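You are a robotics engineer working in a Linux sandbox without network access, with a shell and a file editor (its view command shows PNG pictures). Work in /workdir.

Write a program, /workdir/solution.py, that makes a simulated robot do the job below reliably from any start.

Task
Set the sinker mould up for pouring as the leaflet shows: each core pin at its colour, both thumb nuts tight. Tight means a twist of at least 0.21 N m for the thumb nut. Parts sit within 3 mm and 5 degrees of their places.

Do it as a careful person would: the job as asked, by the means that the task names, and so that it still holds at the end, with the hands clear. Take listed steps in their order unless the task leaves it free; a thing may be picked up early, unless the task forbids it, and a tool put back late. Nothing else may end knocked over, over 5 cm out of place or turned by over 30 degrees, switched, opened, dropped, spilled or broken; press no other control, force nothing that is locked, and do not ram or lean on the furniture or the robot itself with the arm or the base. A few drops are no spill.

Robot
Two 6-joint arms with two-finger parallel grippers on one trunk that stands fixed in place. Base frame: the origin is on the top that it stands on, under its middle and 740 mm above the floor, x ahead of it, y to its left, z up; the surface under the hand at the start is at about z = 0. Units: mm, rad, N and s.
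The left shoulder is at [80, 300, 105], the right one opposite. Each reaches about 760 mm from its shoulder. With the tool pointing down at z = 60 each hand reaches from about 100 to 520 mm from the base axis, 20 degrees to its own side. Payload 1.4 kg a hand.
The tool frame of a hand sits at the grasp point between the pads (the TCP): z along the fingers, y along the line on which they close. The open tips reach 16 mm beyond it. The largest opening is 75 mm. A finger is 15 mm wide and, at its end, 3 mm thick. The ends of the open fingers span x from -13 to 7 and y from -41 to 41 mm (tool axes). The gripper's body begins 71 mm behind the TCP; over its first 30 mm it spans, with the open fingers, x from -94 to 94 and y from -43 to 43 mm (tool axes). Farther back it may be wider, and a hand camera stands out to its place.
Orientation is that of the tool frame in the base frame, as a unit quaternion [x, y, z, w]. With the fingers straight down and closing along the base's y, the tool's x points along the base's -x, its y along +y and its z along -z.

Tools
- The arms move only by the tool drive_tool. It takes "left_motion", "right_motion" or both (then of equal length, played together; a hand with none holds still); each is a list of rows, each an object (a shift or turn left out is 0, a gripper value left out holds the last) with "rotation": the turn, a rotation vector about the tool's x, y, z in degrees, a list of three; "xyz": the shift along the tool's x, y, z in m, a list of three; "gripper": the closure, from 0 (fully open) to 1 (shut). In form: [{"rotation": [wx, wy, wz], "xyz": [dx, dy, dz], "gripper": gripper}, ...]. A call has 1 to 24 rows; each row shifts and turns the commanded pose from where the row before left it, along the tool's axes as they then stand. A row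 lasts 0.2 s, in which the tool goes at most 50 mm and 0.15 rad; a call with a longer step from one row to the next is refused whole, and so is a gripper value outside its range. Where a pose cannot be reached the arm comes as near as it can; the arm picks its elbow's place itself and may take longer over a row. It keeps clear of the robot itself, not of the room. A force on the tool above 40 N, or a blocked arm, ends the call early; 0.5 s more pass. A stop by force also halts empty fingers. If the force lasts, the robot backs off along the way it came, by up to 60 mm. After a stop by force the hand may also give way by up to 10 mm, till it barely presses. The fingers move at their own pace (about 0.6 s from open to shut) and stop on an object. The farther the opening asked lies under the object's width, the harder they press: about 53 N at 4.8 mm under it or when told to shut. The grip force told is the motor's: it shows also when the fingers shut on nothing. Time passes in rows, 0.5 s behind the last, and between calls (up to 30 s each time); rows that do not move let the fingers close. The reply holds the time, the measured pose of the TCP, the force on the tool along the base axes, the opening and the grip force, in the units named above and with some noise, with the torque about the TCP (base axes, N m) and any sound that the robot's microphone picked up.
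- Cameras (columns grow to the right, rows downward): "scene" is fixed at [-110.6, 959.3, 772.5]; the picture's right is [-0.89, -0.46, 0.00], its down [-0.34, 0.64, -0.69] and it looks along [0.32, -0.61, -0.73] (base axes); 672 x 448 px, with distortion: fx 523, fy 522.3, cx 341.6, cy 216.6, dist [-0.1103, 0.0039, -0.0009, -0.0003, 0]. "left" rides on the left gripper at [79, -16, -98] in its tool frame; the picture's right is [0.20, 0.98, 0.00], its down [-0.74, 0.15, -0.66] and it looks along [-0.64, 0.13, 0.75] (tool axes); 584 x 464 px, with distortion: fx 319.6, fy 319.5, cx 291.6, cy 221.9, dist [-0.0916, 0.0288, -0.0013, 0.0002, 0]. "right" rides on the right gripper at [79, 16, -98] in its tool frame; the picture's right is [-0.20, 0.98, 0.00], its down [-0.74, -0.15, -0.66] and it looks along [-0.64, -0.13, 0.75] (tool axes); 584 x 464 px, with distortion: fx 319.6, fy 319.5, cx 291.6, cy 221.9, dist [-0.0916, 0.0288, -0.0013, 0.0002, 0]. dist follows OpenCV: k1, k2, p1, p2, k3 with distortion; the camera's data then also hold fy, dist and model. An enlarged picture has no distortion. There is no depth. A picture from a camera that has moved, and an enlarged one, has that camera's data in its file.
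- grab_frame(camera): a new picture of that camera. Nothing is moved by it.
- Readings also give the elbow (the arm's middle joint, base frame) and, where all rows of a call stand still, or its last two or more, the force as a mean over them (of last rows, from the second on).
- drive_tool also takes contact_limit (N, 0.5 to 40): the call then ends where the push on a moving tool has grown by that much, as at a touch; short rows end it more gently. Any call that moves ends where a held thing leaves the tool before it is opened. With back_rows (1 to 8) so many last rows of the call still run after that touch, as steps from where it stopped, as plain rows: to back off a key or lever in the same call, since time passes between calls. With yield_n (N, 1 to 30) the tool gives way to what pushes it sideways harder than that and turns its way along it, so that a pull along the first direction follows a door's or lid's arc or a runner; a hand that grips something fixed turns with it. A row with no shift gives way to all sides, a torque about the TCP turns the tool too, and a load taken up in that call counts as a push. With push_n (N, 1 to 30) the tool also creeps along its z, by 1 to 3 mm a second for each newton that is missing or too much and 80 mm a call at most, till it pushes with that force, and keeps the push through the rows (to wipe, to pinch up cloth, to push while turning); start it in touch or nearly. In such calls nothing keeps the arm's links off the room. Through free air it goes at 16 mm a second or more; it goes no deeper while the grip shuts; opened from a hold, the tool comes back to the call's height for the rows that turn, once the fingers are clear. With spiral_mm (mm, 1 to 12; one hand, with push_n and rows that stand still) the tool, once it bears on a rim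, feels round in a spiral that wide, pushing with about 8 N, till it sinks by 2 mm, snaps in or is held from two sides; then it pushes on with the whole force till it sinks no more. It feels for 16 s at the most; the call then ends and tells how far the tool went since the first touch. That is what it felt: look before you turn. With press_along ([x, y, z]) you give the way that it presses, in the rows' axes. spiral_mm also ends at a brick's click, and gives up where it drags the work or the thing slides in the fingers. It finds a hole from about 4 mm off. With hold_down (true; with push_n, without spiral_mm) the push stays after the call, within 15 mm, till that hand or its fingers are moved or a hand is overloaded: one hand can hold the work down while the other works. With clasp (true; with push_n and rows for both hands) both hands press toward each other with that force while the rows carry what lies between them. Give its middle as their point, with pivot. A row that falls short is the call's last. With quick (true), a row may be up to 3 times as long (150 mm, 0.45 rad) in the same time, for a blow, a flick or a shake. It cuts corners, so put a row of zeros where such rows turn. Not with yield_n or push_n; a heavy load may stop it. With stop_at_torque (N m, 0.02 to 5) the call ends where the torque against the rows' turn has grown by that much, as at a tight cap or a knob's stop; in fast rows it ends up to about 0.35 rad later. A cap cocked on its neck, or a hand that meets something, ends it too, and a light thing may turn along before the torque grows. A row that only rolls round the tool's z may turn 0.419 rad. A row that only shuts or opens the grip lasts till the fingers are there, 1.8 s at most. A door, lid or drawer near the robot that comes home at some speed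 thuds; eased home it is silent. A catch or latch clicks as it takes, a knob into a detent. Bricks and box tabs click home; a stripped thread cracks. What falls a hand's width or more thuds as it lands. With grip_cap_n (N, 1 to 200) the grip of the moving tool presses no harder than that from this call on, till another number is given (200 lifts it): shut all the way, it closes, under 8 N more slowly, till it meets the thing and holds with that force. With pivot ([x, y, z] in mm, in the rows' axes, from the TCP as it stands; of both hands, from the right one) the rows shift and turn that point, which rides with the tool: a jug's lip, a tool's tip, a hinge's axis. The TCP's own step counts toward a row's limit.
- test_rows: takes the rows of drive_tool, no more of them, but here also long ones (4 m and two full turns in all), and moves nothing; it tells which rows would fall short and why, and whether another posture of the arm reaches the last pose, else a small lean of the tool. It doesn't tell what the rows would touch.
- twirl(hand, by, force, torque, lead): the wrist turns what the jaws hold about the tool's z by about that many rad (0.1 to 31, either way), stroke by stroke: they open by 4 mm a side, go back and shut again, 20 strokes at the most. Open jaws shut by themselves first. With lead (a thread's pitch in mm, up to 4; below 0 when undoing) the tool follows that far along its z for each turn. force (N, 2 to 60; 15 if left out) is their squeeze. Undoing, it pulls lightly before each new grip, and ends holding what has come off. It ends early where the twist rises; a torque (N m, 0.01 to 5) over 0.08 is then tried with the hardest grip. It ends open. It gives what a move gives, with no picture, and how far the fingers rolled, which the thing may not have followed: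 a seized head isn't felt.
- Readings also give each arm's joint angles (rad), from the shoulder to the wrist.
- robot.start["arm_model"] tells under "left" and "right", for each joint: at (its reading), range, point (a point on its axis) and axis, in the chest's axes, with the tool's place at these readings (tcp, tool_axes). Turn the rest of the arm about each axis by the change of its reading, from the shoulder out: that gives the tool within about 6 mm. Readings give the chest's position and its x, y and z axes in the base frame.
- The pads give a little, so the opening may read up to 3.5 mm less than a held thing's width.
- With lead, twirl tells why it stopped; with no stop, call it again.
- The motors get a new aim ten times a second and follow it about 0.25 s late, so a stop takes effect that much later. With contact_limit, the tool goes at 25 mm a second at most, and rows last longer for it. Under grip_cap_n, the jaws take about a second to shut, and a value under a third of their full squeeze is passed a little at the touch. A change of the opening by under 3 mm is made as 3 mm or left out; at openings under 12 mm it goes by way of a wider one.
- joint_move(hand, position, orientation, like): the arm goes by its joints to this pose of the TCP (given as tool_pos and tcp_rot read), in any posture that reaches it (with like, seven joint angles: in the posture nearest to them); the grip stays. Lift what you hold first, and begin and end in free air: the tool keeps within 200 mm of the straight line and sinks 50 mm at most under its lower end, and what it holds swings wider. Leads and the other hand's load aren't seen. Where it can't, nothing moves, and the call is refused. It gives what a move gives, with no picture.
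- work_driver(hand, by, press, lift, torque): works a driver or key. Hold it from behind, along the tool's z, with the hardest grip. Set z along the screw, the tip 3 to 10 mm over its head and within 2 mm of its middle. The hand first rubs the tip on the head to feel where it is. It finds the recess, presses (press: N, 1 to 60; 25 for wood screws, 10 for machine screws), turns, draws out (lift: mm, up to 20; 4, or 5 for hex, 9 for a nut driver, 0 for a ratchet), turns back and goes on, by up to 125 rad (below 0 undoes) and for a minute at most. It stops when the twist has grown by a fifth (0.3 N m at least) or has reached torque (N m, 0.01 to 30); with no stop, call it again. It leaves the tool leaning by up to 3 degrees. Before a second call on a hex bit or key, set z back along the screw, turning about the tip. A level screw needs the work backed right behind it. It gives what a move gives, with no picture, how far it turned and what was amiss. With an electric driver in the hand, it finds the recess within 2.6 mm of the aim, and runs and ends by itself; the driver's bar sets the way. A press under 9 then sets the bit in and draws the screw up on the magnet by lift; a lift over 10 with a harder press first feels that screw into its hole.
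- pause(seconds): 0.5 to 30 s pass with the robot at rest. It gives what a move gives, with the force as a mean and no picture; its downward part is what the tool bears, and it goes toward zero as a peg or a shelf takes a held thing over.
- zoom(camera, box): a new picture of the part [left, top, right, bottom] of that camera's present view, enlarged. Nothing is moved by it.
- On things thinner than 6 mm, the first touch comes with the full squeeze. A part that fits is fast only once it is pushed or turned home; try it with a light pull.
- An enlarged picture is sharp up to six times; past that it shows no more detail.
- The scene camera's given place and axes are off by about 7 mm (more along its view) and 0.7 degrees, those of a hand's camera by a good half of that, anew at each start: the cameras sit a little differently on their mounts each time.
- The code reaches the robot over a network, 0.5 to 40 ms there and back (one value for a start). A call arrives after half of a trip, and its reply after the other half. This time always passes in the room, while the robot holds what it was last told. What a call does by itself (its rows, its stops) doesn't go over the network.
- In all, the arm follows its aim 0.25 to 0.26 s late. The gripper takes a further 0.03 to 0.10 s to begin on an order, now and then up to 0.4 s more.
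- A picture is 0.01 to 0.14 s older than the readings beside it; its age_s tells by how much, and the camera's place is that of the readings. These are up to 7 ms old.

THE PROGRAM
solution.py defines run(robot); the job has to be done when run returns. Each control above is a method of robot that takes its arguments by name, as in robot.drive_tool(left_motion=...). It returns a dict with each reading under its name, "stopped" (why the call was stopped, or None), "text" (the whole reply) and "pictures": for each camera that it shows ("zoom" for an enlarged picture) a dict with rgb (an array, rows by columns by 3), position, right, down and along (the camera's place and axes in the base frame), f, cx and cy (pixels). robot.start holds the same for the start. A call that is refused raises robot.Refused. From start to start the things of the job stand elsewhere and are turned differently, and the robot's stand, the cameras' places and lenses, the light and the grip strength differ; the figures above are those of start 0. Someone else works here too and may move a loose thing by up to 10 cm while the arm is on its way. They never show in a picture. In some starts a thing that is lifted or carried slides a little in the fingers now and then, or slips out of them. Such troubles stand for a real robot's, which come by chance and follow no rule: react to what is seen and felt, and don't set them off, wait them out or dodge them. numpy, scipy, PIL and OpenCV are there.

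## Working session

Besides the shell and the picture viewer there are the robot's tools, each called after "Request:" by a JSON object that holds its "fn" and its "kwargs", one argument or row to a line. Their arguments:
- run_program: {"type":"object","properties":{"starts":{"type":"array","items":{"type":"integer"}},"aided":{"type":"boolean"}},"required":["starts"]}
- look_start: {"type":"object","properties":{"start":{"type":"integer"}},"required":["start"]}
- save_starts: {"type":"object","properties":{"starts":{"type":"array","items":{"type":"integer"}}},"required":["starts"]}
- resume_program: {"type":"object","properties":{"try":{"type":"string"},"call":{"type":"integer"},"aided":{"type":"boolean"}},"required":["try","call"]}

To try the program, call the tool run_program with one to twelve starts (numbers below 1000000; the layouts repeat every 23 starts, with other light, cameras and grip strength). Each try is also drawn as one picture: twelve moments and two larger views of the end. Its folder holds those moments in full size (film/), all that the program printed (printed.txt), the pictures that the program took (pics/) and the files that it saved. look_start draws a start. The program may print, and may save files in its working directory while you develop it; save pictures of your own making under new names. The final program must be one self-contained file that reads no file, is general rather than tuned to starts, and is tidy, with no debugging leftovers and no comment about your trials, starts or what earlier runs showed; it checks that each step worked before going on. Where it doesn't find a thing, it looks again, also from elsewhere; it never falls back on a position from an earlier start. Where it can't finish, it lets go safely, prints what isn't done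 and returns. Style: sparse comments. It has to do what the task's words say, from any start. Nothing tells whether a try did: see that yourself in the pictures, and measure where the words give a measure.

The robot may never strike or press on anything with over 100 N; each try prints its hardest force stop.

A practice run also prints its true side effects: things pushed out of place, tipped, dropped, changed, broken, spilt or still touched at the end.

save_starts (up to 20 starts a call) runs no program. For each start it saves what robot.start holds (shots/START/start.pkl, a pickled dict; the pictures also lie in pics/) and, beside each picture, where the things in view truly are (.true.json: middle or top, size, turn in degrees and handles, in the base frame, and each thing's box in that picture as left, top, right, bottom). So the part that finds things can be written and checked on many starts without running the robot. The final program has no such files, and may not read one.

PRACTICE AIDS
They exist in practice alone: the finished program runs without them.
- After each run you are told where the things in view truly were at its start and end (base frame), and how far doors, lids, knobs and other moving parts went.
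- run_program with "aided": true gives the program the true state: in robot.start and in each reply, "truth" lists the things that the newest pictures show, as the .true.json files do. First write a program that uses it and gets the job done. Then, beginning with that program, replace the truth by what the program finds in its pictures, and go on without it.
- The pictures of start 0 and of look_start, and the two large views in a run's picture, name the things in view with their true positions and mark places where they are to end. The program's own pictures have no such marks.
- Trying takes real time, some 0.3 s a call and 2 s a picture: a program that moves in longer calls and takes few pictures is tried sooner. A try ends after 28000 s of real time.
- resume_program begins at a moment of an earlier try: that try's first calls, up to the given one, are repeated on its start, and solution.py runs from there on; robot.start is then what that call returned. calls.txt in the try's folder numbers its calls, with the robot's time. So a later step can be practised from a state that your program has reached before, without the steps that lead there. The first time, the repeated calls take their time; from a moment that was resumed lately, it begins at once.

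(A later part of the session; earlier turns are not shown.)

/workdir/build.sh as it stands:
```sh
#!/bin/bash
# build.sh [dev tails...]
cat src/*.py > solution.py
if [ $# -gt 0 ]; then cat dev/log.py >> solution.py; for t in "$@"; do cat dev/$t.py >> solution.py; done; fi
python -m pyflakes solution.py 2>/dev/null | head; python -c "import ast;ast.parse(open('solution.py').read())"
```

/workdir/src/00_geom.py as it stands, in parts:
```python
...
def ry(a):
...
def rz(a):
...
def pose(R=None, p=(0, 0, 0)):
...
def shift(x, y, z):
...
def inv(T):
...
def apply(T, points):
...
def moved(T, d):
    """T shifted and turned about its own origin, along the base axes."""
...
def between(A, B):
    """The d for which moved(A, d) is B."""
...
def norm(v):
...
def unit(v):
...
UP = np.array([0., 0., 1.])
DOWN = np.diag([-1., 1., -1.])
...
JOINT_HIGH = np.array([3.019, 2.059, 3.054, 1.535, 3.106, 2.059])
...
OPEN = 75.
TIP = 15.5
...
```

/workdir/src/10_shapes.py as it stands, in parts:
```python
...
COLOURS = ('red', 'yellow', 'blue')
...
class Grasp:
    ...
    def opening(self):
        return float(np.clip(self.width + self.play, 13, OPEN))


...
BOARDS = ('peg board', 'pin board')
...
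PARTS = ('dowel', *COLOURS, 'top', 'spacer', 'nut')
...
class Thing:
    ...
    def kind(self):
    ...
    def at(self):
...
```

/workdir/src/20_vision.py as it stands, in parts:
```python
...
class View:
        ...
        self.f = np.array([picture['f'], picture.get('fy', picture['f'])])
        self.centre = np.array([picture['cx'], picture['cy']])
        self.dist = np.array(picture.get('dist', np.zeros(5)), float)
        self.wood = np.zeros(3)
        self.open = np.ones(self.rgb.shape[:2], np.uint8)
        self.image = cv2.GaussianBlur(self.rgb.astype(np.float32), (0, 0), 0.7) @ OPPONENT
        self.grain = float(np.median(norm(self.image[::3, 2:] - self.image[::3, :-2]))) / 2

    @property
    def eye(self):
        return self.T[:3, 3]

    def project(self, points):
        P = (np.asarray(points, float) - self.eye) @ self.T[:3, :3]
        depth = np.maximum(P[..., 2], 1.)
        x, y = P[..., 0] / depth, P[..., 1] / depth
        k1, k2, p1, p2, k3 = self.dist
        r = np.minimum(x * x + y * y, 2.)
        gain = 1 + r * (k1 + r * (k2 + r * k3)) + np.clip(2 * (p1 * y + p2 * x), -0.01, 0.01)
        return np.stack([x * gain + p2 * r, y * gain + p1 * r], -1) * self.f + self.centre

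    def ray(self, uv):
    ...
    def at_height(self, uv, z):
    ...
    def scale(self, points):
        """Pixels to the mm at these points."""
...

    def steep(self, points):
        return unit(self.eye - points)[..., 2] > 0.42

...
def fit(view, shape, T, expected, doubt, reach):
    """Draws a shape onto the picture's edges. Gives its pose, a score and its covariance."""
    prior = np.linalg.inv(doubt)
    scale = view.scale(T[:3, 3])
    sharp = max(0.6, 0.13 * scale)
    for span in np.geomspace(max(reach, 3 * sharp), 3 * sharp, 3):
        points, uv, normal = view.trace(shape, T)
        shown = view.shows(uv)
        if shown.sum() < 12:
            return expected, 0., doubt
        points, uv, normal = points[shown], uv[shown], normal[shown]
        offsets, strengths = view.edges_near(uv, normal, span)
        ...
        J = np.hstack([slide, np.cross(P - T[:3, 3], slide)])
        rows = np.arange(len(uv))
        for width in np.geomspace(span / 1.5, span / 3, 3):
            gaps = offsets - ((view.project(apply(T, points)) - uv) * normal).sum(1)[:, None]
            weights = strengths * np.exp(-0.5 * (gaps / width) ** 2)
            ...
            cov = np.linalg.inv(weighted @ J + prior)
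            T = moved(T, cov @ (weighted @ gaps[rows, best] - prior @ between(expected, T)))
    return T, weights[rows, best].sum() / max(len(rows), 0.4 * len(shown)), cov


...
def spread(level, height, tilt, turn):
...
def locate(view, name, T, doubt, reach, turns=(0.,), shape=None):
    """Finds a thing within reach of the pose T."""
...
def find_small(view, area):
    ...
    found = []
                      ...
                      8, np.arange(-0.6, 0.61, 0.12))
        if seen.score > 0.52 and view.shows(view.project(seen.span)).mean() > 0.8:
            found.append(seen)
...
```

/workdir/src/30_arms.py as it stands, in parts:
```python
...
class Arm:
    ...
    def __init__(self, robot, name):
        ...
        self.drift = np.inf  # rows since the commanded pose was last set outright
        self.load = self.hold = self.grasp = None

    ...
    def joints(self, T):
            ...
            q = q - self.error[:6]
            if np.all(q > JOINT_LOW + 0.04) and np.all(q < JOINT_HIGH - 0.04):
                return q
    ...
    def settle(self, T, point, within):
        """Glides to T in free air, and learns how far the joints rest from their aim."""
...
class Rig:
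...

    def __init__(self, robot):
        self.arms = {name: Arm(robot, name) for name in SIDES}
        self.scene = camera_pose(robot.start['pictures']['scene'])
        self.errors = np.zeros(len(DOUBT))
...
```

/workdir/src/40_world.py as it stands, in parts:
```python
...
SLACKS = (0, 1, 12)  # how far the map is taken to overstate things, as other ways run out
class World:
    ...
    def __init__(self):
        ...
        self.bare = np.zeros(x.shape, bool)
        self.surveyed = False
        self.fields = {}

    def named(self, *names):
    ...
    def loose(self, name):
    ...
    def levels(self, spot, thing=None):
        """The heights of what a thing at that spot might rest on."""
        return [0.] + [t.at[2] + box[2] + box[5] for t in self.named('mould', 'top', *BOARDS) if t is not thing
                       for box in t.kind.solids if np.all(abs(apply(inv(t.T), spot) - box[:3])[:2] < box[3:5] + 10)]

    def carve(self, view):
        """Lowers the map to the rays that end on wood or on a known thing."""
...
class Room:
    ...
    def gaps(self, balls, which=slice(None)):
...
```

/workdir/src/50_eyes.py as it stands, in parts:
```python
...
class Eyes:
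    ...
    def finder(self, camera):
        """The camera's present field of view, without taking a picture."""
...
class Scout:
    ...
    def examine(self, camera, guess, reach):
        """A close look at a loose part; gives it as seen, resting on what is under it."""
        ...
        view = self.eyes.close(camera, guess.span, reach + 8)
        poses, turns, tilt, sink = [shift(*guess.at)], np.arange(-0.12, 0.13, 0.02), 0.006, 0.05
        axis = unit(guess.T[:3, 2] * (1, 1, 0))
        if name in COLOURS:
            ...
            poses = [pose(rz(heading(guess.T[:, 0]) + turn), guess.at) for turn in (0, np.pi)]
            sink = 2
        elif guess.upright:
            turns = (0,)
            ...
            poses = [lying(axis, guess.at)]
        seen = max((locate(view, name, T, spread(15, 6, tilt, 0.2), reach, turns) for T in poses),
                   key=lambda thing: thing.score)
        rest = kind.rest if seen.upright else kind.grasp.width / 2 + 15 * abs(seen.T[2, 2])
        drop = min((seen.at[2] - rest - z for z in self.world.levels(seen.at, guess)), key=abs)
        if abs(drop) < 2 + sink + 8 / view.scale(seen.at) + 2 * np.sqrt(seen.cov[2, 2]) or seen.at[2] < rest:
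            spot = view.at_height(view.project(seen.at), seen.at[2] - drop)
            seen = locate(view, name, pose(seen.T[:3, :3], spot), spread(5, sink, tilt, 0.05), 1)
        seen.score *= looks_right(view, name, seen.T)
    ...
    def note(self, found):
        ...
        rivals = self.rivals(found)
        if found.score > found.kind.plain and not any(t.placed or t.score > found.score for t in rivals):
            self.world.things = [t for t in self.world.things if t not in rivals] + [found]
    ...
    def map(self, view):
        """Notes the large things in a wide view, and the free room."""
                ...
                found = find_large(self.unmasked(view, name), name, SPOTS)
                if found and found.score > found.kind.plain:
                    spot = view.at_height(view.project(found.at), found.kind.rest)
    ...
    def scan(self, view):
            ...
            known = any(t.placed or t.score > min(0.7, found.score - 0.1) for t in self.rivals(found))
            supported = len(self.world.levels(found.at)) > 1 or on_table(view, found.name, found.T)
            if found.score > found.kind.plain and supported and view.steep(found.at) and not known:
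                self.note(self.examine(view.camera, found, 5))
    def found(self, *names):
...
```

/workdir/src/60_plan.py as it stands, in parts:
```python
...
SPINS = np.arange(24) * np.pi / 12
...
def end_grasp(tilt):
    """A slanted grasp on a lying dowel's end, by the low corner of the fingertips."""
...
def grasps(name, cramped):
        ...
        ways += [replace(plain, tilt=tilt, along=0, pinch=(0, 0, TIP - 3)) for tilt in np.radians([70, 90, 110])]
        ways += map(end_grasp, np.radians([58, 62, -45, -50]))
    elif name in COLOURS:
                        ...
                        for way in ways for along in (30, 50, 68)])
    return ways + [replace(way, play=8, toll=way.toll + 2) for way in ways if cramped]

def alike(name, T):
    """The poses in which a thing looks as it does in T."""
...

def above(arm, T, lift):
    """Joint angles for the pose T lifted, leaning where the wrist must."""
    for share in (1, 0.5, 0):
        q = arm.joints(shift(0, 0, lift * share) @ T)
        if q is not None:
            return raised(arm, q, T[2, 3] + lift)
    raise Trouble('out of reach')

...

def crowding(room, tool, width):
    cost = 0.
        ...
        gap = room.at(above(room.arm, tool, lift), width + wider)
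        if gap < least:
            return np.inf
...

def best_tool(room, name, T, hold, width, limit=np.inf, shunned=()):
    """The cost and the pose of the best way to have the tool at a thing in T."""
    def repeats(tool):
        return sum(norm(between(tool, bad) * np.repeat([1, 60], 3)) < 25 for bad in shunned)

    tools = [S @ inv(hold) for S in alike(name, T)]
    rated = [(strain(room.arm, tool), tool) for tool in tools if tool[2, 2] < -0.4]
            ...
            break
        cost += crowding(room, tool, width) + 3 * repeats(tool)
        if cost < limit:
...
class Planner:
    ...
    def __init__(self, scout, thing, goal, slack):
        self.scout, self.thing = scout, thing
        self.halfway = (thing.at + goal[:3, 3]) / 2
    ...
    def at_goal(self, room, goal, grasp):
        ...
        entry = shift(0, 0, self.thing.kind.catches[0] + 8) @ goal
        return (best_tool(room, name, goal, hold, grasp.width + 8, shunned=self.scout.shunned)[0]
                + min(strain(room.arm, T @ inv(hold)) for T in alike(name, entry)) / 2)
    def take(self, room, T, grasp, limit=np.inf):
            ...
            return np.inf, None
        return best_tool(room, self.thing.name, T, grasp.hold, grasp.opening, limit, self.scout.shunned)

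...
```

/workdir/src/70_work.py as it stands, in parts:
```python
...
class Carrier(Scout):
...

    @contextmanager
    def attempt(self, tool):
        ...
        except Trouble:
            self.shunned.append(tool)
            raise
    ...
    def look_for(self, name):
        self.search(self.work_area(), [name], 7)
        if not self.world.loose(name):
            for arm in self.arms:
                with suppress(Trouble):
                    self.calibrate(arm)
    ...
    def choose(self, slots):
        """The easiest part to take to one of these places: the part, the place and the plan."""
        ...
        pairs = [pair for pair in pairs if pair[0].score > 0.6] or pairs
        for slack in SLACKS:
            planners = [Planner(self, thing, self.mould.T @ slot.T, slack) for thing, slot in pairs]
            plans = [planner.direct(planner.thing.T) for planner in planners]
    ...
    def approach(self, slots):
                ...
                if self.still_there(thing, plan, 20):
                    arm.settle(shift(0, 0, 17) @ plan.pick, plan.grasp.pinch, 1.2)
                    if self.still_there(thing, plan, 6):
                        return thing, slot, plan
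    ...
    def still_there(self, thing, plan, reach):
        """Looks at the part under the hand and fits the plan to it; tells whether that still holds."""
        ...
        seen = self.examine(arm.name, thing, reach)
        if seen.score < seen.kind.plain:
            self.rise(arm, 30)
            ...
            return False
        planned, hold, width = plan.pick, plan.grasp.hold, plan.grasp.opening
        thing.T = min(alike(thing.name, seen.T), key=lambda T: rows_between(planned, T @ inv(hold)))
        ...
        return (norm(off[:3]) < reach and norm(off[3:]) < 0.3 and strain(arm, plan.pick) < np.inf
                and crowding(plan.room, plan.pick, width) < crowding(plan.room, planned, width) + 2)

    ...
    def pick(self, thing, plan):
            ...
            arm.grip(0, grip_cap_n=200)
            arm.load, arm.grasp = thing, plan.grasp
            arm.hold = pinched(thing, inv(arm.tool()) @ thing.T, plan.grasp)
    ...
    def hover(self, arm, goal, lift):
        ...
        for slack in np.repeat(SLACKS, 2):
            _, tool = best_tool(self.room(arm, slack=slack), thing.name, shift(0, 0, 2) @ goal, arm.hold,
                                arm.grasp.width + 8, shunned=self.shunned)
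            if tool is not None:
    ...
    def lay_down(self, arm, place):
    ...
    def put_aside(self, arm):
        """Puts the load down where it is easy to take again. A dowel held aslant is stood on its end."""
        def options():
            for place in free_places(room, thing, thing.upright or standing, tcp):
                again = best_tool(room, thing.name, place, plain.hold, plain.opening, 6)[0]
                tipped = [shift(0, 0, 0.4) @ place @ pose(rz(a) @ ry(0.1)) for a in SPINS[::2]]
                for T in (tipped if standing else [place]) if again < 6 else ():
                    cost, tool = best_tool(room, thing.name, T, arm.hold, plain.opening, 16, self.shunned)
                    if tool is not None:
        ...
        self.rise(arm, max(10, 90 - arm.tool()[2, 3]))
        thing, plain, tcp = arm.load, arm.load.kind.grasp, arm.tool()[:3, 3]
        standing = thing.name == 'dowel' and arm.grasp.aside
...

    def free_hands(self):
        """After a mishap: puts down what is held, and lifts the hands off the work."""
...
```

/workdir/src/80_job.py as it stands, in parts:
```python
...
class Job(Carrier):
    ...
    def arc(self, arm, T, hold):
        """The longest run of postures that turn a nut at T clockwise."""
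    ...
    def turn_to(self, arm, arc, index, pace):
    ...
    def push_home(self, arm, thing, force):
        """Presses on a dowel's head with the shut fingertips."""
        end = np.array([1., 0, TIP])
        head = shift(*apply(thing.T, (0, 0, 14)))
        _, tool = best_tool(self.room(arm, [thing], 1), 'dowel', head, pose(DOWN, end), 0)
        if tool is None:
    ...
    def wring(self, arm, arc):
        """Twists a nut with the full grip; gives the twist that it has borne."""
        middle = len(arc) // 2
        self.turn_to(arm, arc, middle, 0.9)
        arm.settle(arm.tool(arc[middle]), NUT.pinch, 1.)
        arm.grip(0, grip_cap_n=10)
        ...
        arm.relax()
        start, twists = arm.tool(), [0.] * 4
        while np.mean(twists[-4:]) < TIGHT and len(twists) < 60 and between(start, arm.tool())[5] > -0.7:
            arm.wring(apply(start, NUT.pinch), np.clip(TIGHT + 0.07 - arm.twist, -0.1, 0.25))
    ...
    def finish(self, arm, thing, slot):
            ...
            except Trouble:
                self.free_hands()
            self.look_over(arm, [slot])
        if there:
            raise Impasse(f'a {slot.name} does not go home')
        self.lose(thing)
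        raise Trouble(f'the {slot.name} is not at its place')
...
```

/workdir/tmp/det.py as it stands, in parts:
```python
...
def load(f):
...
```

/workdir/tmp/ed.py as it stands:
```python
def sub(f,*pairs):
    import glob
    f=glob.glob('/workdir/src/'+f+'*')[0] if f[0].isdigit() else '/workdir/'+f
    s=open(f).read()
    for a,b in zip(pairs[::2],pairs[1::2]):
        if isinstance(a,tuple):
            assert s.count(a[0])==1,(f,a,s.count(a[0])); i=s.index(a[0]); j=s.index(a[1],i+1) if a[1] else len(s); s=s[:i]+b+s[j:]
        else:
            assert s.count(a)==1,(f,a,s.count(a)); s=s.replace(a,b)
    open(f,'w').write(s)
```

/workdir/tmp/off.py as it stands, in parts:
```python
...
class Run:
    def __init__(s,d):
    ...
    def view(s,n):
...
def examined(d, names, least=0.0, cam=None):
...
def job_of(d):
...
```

```bash
cd /workdir && cat > tmp/e.py <<'E'
from ed import sub
sub('20','''        rows = np.arange(len(uv))
''','''        rows, start, step = np.arange(len(uv)), T, np.zeros(6)
''',
"gaps = offsets - ((view.project(apply(T, points)) - uv) * normal).sum(1)[:, None]","gaps = offsets - (J @ step)[:, None]",
"            T = moved(T, cov @ (weighted @ gaps[rows, best] - prior @ between(expected, T)))\n",
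"            step += cov @ (weighted @ gaps[rows, best] - prior @ between(expected, T))\n            T = moved(start, step)\n",
"if seen.score > 0.52 and view","if seen.plain and view",
'''    def steep(self, points):
        return unit(self.eye - points)[..., 2] > 0.42''','''    def steep(self, points, least=0.42):
        return unit(self.eye - points)[..., 2] > least''')
sub('10','''    @property
    def span(self):''','''    @property
    def plain(self):
        return self.score > self.kind.plain + 0.08 * (self.name == 'dowel' and not self.upright)

    @property
    def span(self):''')
sub('40',('''        return [0.] + [t.at[2] + box[2]''','    def carve'),'''        tops = [(0., -1.)] + [(t.at[2] + box[2] + box[5], (abs(apply(inv(t.T), spot) - box[:3]) - box[3:6])[:2].max())
                              for t in self.named('mould', 'top', *BOARDS) if t is not thing for box in t.kind.solids]
        floor = max(z for z, outside in tops if outside < 0 and z < 11)
        return [z for z, outside in tops if outside < 10 and z >= floor]

''')
sub('50','''        poses, turns, tilt, sink = [shift(*guess.at)], np.arange(-0.12, 0.13, 0.02), 0.006, 0.05
''','''        poses, turns, tilt = [shift(*guess.at)], np.arange(-0.12, 0.13, 0.02), 0.006
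''','''            sink = 2
''','',
('''        drop = min((seen.at[2] - rest''','''            seen = locate(view, name, pose(seen.T'''),'''        sink = 2 if view.scale(seen.at) > 3 and not view.steep(seen.at, 0.6) or name == 'top' else 0.05
        drop = min((seen.at[2] - rest - z for z in self.world.levels(seen.at, guess)), key=abs)
        if abs(drop) > 2 + sink + 8 / view.scale(seen.at) + 2 * np.sqrt(seen.cov[2, 2]):
            drop = min(0, seen.at[2] - rest)
        if drop:
            spot = view.at_height(view.project(seen.at), seen.at[2] - drop)
''',
'spread(15, 6, tilt, 0.2), reach','spread(15, 6, tilt, 0.01 + np.ptp(turns)), reach',
'if found.score > found.kind.plain and not any(t.placed','if found.plain and not any(t.placed',
'if found and found.score > found.kind.plain:','if found and found.plain:',
'supported = len(self.world.levels(found.at)) > 1 or','supported = max(self.world.levels(found.at)) > 0 or',
'if found.score > found.kind.plain and supported','if found.plain and supported')
sub('60','''def above(arm, T, lift):
    """Joint angles for the pose T lifted, leaning where the wrist must."""
    for share in (1, 0.5, 0):
        q = arm.joints(shift(0, 0, lift * share) @ T)
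''','''def above(arm, T, lift):
    """Joint angles for the pose T lifted: leaning where the wrist must, and backing off the arm's foot."""
    out = (T[:3, 3] - arm.base[:3, 3]) * (1, 1, 0)
    way = T[:3, 2] / T[2, 2] if norm(out) < 115 and out @ T[:3, 2] < 0 else UP
    for share in (1, 0.5, 0):
        q = arm.joints(shift(*lift * share * way) @ T)
''',
('def crowding(room, tool, width):','        if gap < least'),'''def crowding(room, tool, grasp):
    cost, wide = 0., grasp.opening
    for lift, width, least, liked in ((0, wide, 0.2, 2), (0, grasp.width, -0.5, 1), (1, wide + 7, -9, 3),
                                      (10, wide, 2, 12), (45, wide, 4, 20)):
        gap = room.at(above(room.arm, tool, lift), width)
''',
'def best_tool(room, name, T, hold, width, limit=np.inf, shunned=()):','def best_tool(room, name, T, grasp, limit=np.inf, hold=None):',
'for bad in shunned)','for bad in room.world.shunned)',
'tools = [S @ inv(hold) for S in alike(name, T)]','tools = alike(name, T) @ inv(grasp.hold if hold is None else hold)',
'crowding(room, tool, width) + 3','crowding(room, tool, grasp) + 3',
'best_tool(room, name, goal, hold, grasp.width + 8, shunned=self.scout.shunned)[0]','best_tool(room, name, goal, replace(grasp, play=8))[0]',
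'T, grasp.hold, grasp.opening, limit, self.scout.shunned)','T, grasp, limit)',
'self.scout, self.thing = scout, thing','self.thing = thing',
'[58, 62, -45, -50]','[55, 58, -45, -50]',
"""        ways += map(end_grasp""","""        ways += [replace(plain, tilt=tilt) for tilt in np.radians([-40, 40, 48]) if cramped]
        ways += map(end_grasp""")
sub('10','np.clip(self.width + self.play, 13, OPEN))','min(self.width + self.play, OPEN))','return float(min(self.width + self.play, OPEN))','return min(self.width + self.play, OPEN)')
sub('60','[replace(way, play=8, toll','[replace(way, play=max(8, 13 - way.width), toll')
sub('40','''        self.surveyed = False
''','''        self.surveyed = False
        self.shunned = []  # poses of the tool at which there was trouble
''')
sub('70',('''    def __init__(self, robot):
        super().__init__(robot)
        self.shunned''','    @contextmanager'),'',
'self.shunned.append(tool)','self.world.shunned.append(tool)',
'''                if not self.world.loose(name):
                    self.look_for(name)
            thing''','''                if not any(thing.score > 0.6 for thing in self.world.loose(name)):
                    self.look_for(name)
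            thing''',
'''                    arm.settle(shift(0, 0, 17) @ plan.pick, plan.grasp.pinch, 1.2)
                    if self.still_there(thing, plan, 6):''','''                    arm.settle(arm.tool(above(arm, plan.pick, 17)), plan.grasp.pinch, 1.2)
                    if not self.eyes.finder(arm.name).steep(thing.at, 0.5) or self.still_there(thing, plan, 6):''',
'if seen.score < seen.kind.plain:','if not seen.plain:',
'planned, hold, width = plan.pick, plan.grasp.hold, plan.grasp.opening','planned, hold = plan.pick, plan.grasp.hold',
'crowding(plan.room, plan.pick, width) < crowding(plan.room, planned, width)','crowding(plan.room, plan.pick, plan.grasp) < crowding(plan.room, planned, plan.grasp)',
'arm.load, arm.grasp = thing, plan.grasp','arm.load, arm.grasp, arm.origin = thing, plan.grasp, thing.T',
'''shift(0, 0, 2) @ goal, arm.hold,
                                arm.grasp.width + 8, shunned=self.shunned)''','''shift(0, 0, 2) @ goal,
                                replace(arm.grasp, play=8), hold=arm.hold)''',
'place, plain.hold, plain.opening, 6)[0]','place, thing.kind.grasp, 6)[0]',
'T, arm.hold, plain.opening, 16, self.shunned)','T, replace(arm.grasp, play=18), 16, arm.hold)',
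'thing, plain, tcp = arm.load, arm.load.kind.grasp, arm.tool()[:3, 3]','thing, tcp = arm.load, arm.tool()[:3, 3]',
('''        for slack in SLACKS:
            room = self.room(arm, slack=slack)''','    def free_hands'),'''        room = self.room(arm, slack=1)
        _, place = min(islice(options(), 100), key=lambda option: option[0], default=(0, arm.origin))
        if place is arm.origin:
            self.world.shunned.append(place @ inv(arm.hold))
        self.lay_down(arm, place)

''')
sub('30','self.load = self.hold = self.grasp = None','self.load = self.hold = self.grasp = self.origin = None',
'JOINT_LOW + 0.04) and np.all(q < JOINT_HIGH - 0.04)','JOINT_LOW + 0.035) and np.all(q < JOINT_HIGH - 0.035)')
sub('80','''        end = np.array([1., 0, TIP])
''','''        end = (1, 0, TIP)
''',"'dowel', head, pose(DOWN, end), 0)","'dowel', head, Grasp(0, end, play=0))",
'middle = len(arc) // 2\n','index = max(0, len(arc) // 2 - 3)\n','self.turn_to(arm, arc, middle, 0.9)','self.turn_to(arm, arc, index, 0.9)','arm.tool(arc[middle])','arm.tool(arc[index])',
'''        start, twists = arm.tool(), [0.] * 4
''','''        start, twists, room = arm.tool(), [0.] * 4, min(0.7, abs(arc[-1][5] - arc[index][5]) - 0.1)
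''','[5] > -0.7:','[5] > -room:',
'''                self.free_hands()

    def work''','''                self.free_hands()
                if any(arm.load for arm in self.arms):
                    raise

    def work''')
E
python tmp/e.py && ./build.sh none && cat > tmp/t.py <<'E'
from off import *
for st,names in ((16,['dowel']),(19,['dowel'])):
    j=job_of(f'runs/021_start{st}')
    for name in names:
        slots=[s for v in j.steps.values() for s in v if s.name==name]
        t0=time.time(); j.lose=lambda t:None
        th,sl,p=j.choose(slots[:1]); g=p.grasp
        print(st,name,th.at,p.room.arm.name,round(p.cost,1),'slack',p.room.slack,(g.along,round(np.degrees(g.tilt)),g.play,g.aside),p.pick[:3,2],None if p.stop is None else p.stop[:3,3],round(time.time()-t0,1),flush=True)
arm=j.arms[0]; j.rise=lambda *a:None
for t in (55,58,60,-45,-50,-53):
    arm.load,arm.grasp,arm.origin=th,end_grasp(np.radians(t)),th.T; arm.hold=arm.grasp.hold; arm.q=above(arm,p.pick,80); t0=time.time()
    def ld(arm,place):
        c,tool=best_tool(j.room(arm,slack=1),'dowel',place,arm.grasp); print(t,place[:3,3],round(c,1),None if tool is None else (tool[:3,2],round(j.room(arm,slack=1).at(arm.joints(tool),28),1)),round(time.time()-t0,1))
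    j.lay_down=ld; j.put_aside(arm)
# examine regression
for d in ('runs/021_start3','runs/021_start13','runs/021_start7','runs/021_start19'):
    j=job_of(d); j.world.things=[t for t in j.world.things if t.name not in PARTS]
    for r,n,name,g,T,s in examined(d,['dowel','spacer','nut',*COLOURS])[:60]:
        v=r.view(n); j.eyes.close=lambda *a:v
        t=j.examine(v.camera,Thing(name,g),20 if v.camera!='scene' else 5)
        if max(t.score,s)>.5 and (abs(t.score-s)>.08 or norm(t.at-T[:3,3])>1): print(d[5:],n,v.camera,name,T[:3,3],s,'->',t.at,round(t.score,2))
E
python tmp/t.py | cut -c1-170
```

```text
16 dowel [127.61 248.06  14.  ] left 5.2 slack 0 (9, -20, 18.0, False) [-0.34  0.01 -0.94] None 0.6
19 dowel [429.76 333.7    5.12] left 16.0 slack 0 (9, -50, 18.0, True) [ 0.65 -0.1  -0.76] None 0.7
55 [440.  370.   14.4] 5.4 (array([ 0.76,  0.  , -0.65]), np.float64(4.9)) 1.8
58 [440.  370.   14.4] 6.2 (array([ 0.4 ,  0.68, -0.61]), np.float64(9.0)) 2.3
60 [440.  370.   14.4] 6.6 (array([ 0.41,  0.7 , -0.58]), np.float64(5.4)) 3.6
-45 [110.  130.   14.4] 3.9 (array([ 0.63, -0.  , -0.77]), np.float64(11.2)) 4.1
-50 [429.76 333.7    5.12] 4.0 (array([ 0.65, -0.1 , -0.76]), np.float64(2.4)) 11.2
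-53 [429.76 333.7    5.12] 3.5 (array([ 0.61, -0.09, -0.79]), np.float64(2.4)) 12.4
021_start3 496 left spacer [450.8  -5.7  31.3] 0.0 -> [453.2   13.21   5.04] 0.82
021_start13 672 left nut [377.5 154.8  32.4] 0.29 -> [390.48 159.86   7.52] 0.6
021_start7 68 scene blue [139.2 577.7   6.8] 0.55 -> [136.86 586.6   14.84] 0.53
021_start7 69 scene red [212.1 408.    6.6] 0.74 -> [209.17 418.3   14.56] 0.73
021_start7 100 left blue [132.9 599.5   6.6] 0.75 -> [132.26 598.87   7.31] 0.76
021_start7 308 scene red [212.2 408.    6.6] 0.73 -> [209.27 418.26  14.58] 0.73
021_start19 50 left dowel [388.1 114.   14. ] 0.77 -> [390.46 114.    12.39] 0.8
021_start19 53 left spacer [360.8 -20.4   5. ] 0.89 -> [358.07 -19.53   7.04] 0.91
021_start19 59 left yellow [245.6 423.7   6.5] 0.9 -> [246.83 425.04   5.31] 0.9
021_start19 208 left dowel [433.9 336.    5.2] 0.63 -> [432.15 336.05   6.08] 0.64
021_start19 221 left dowel [434.5 336.    5.2] 0.63 -> [432.25 336.05   6.36] 0.65
021_start19 238 left dowel [434.9 336.2   5.2] 0.59 -> [432.18 336.32   6.59] 0.64
021_start19 252 left dowel [434.6 336.3   5.2] 0.61 -> [431.75 336.35   6.62] 0.67
021_start19 265 left dowel [434.9 336.1   5.2] 0.61 -> [432.13 336.22   6.61] 0.66
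021_start19 280 left dowel [434.1 336.    5.2] 0.63 -> [432.01 336.1    6.25] 0.66
021_start19 293 left dowel [435.  335.6   5.2] 0.61 -> [432.26 335.68   6.58] 0.66
021_start19 307 left dowel [434.2 335.9   5.2] 0.61 -> [431.92 335.99   6.34] 0.64
021_start19 320 left dowel [434.5 335.8   5.2] 0.61 -> [431.69 335.9    6.6 ] 0.65
021_start19 333 left dowel [434.4 335.9   5.2] 0.61 -> [431.86 335.99   6.5 ] 0.66
021_start19 346 left dowel [434.3 335.8   5.2] 0.62 -> [432.25 335.83   6.29] 0.65
021_start19 360 left dowel [434.4 336.    5.2] 0.62 -> [431.9  336.09   6.48] 0.65
021_start19 373 left dowel [434.7 335.4   5.2] 0.61 -> [432.04 335.47   6.54] 0.64
021_start19 386 left dowel [434.9 336.1   5.2] 0.62 -> [431.86 336.2    6.72] 0.64
021_start19 399 left dowel [434.2 336.    5.2] 0.63 -> [432.22 336.03   6.22] 0.66
```

```bash
cd /workdir && cat > tmp/e.py <<'E'
from ed import sub
sub('50','sink = 2 if view.scale(seen.at) > 3 and not','sink = 2 if norm(view.eye - seen.at) < 200 and not',
'''        drop = min((seen.at[2] - rest - z for z in self.world.levels(seen.at, guess)), key=abs)
''','''        levels = self.world.levels(seen.at, guess) + self.world.levels(apply(seen.T, (0, 0, 20)), guess)
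        drop = min((seen.at[2] - rest - z for z in levels), key=abs)
''')
sub('60','''tilt=tilt, aside=True)
''','''tilt=tilt, aside=True,
                   toll=3 * (tilt < -0.8))
''')
sub('70',('''                tipped = [shift(0, 0, 0.4)''','''                    cost, tool = best_tool'''),'''                tips = product((0.1, 0.16), SPINS[::2]) if standing else [(0, 0)]
                for tip, spin in tips if again < 6 else ():
                    T = shift(0, 0, 3 * tip) @ place @ pose(rz(spin) @ ry(tip))
''','yield cost + again + norm(T[:3, 3] - tcp) / 100, T','yield cost + again + 25 * tip + norm(T[:3, 3] - tcp) / 100, T')
E
python tmp/e.py && ./build.sh none && sed -i '/^# examine regression/,$d' tmp/t.py && python tmp/t.py | cut -c1-170
```

```text
16 dowel [127.61 248.06  14.  ] left 5.2 slack 0 (9, -20, 18.0, False) [-0.34  0.01 -0.94] None 0.6
19 dowel [429.76 333.7    5.12] left 19.0 slack 0 (9, -50, 18.0, True) [ 0.65 -0.1  -0.76] None 0.7
55 [440.  370.   14.3] 5.4 (array([ 0.76,  0.  , -0.65]), np.float64(4.8)) 1.3
58 [440.  370.   14.3] 6.2 (array([ 0.4 ,  0.68, -0.61]), np.float64(8.9)) 2.1
60 [440.  370.   14.3] 6.6 (array([ 0.41,  0.7 , -0.58]), np.float64(5.3)) 2.5
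-45 [440.   370.    14.48] 4.1 (array([ 0.44, -0.39, -0.81]), np.float64(4.7)) 3.9
-50 [110.   130.    14.48] 4.1 (array([ 0.65, -0.  , -0.76]), np.float64(10.2)) 11.7
-53 [110.   130.    14.48] 5.4 (array([ 0.69, -0.  , -0.72]), np.float64(1.2)) 17.9
```

```bash
cd /workdir && ls && cat build.sh && wc -l src/* solution.py
```

```text
build.sh
dev
old
pics
runs
shots
solution.py
src
src_018
start0
tmp
#!/bin/bash
# build.sh [dev tails...]
cat src/*.py > solution.py
if [ $# -gt 0 ]; then cat dev/log.py >> solution.py; for t in "$@"; do cat dev/$t.py >> solution.py; done; fi
python -m pyflakes solution.py 2>/dev/null | head; python -c "import ast;ast.parse(open('solution.py').read())"
   145 src/00_geom.py
   327 src/10_shapes.py
   299 src/20_vision.py
   276 src/30_arms.py
   161 src/40_world.py
   330 src/50_eyes.py
   174 src/60_plan.py
   223 src/70_work.py
   337 src/80_job.py
  2375 solution.py
  4647 total
```

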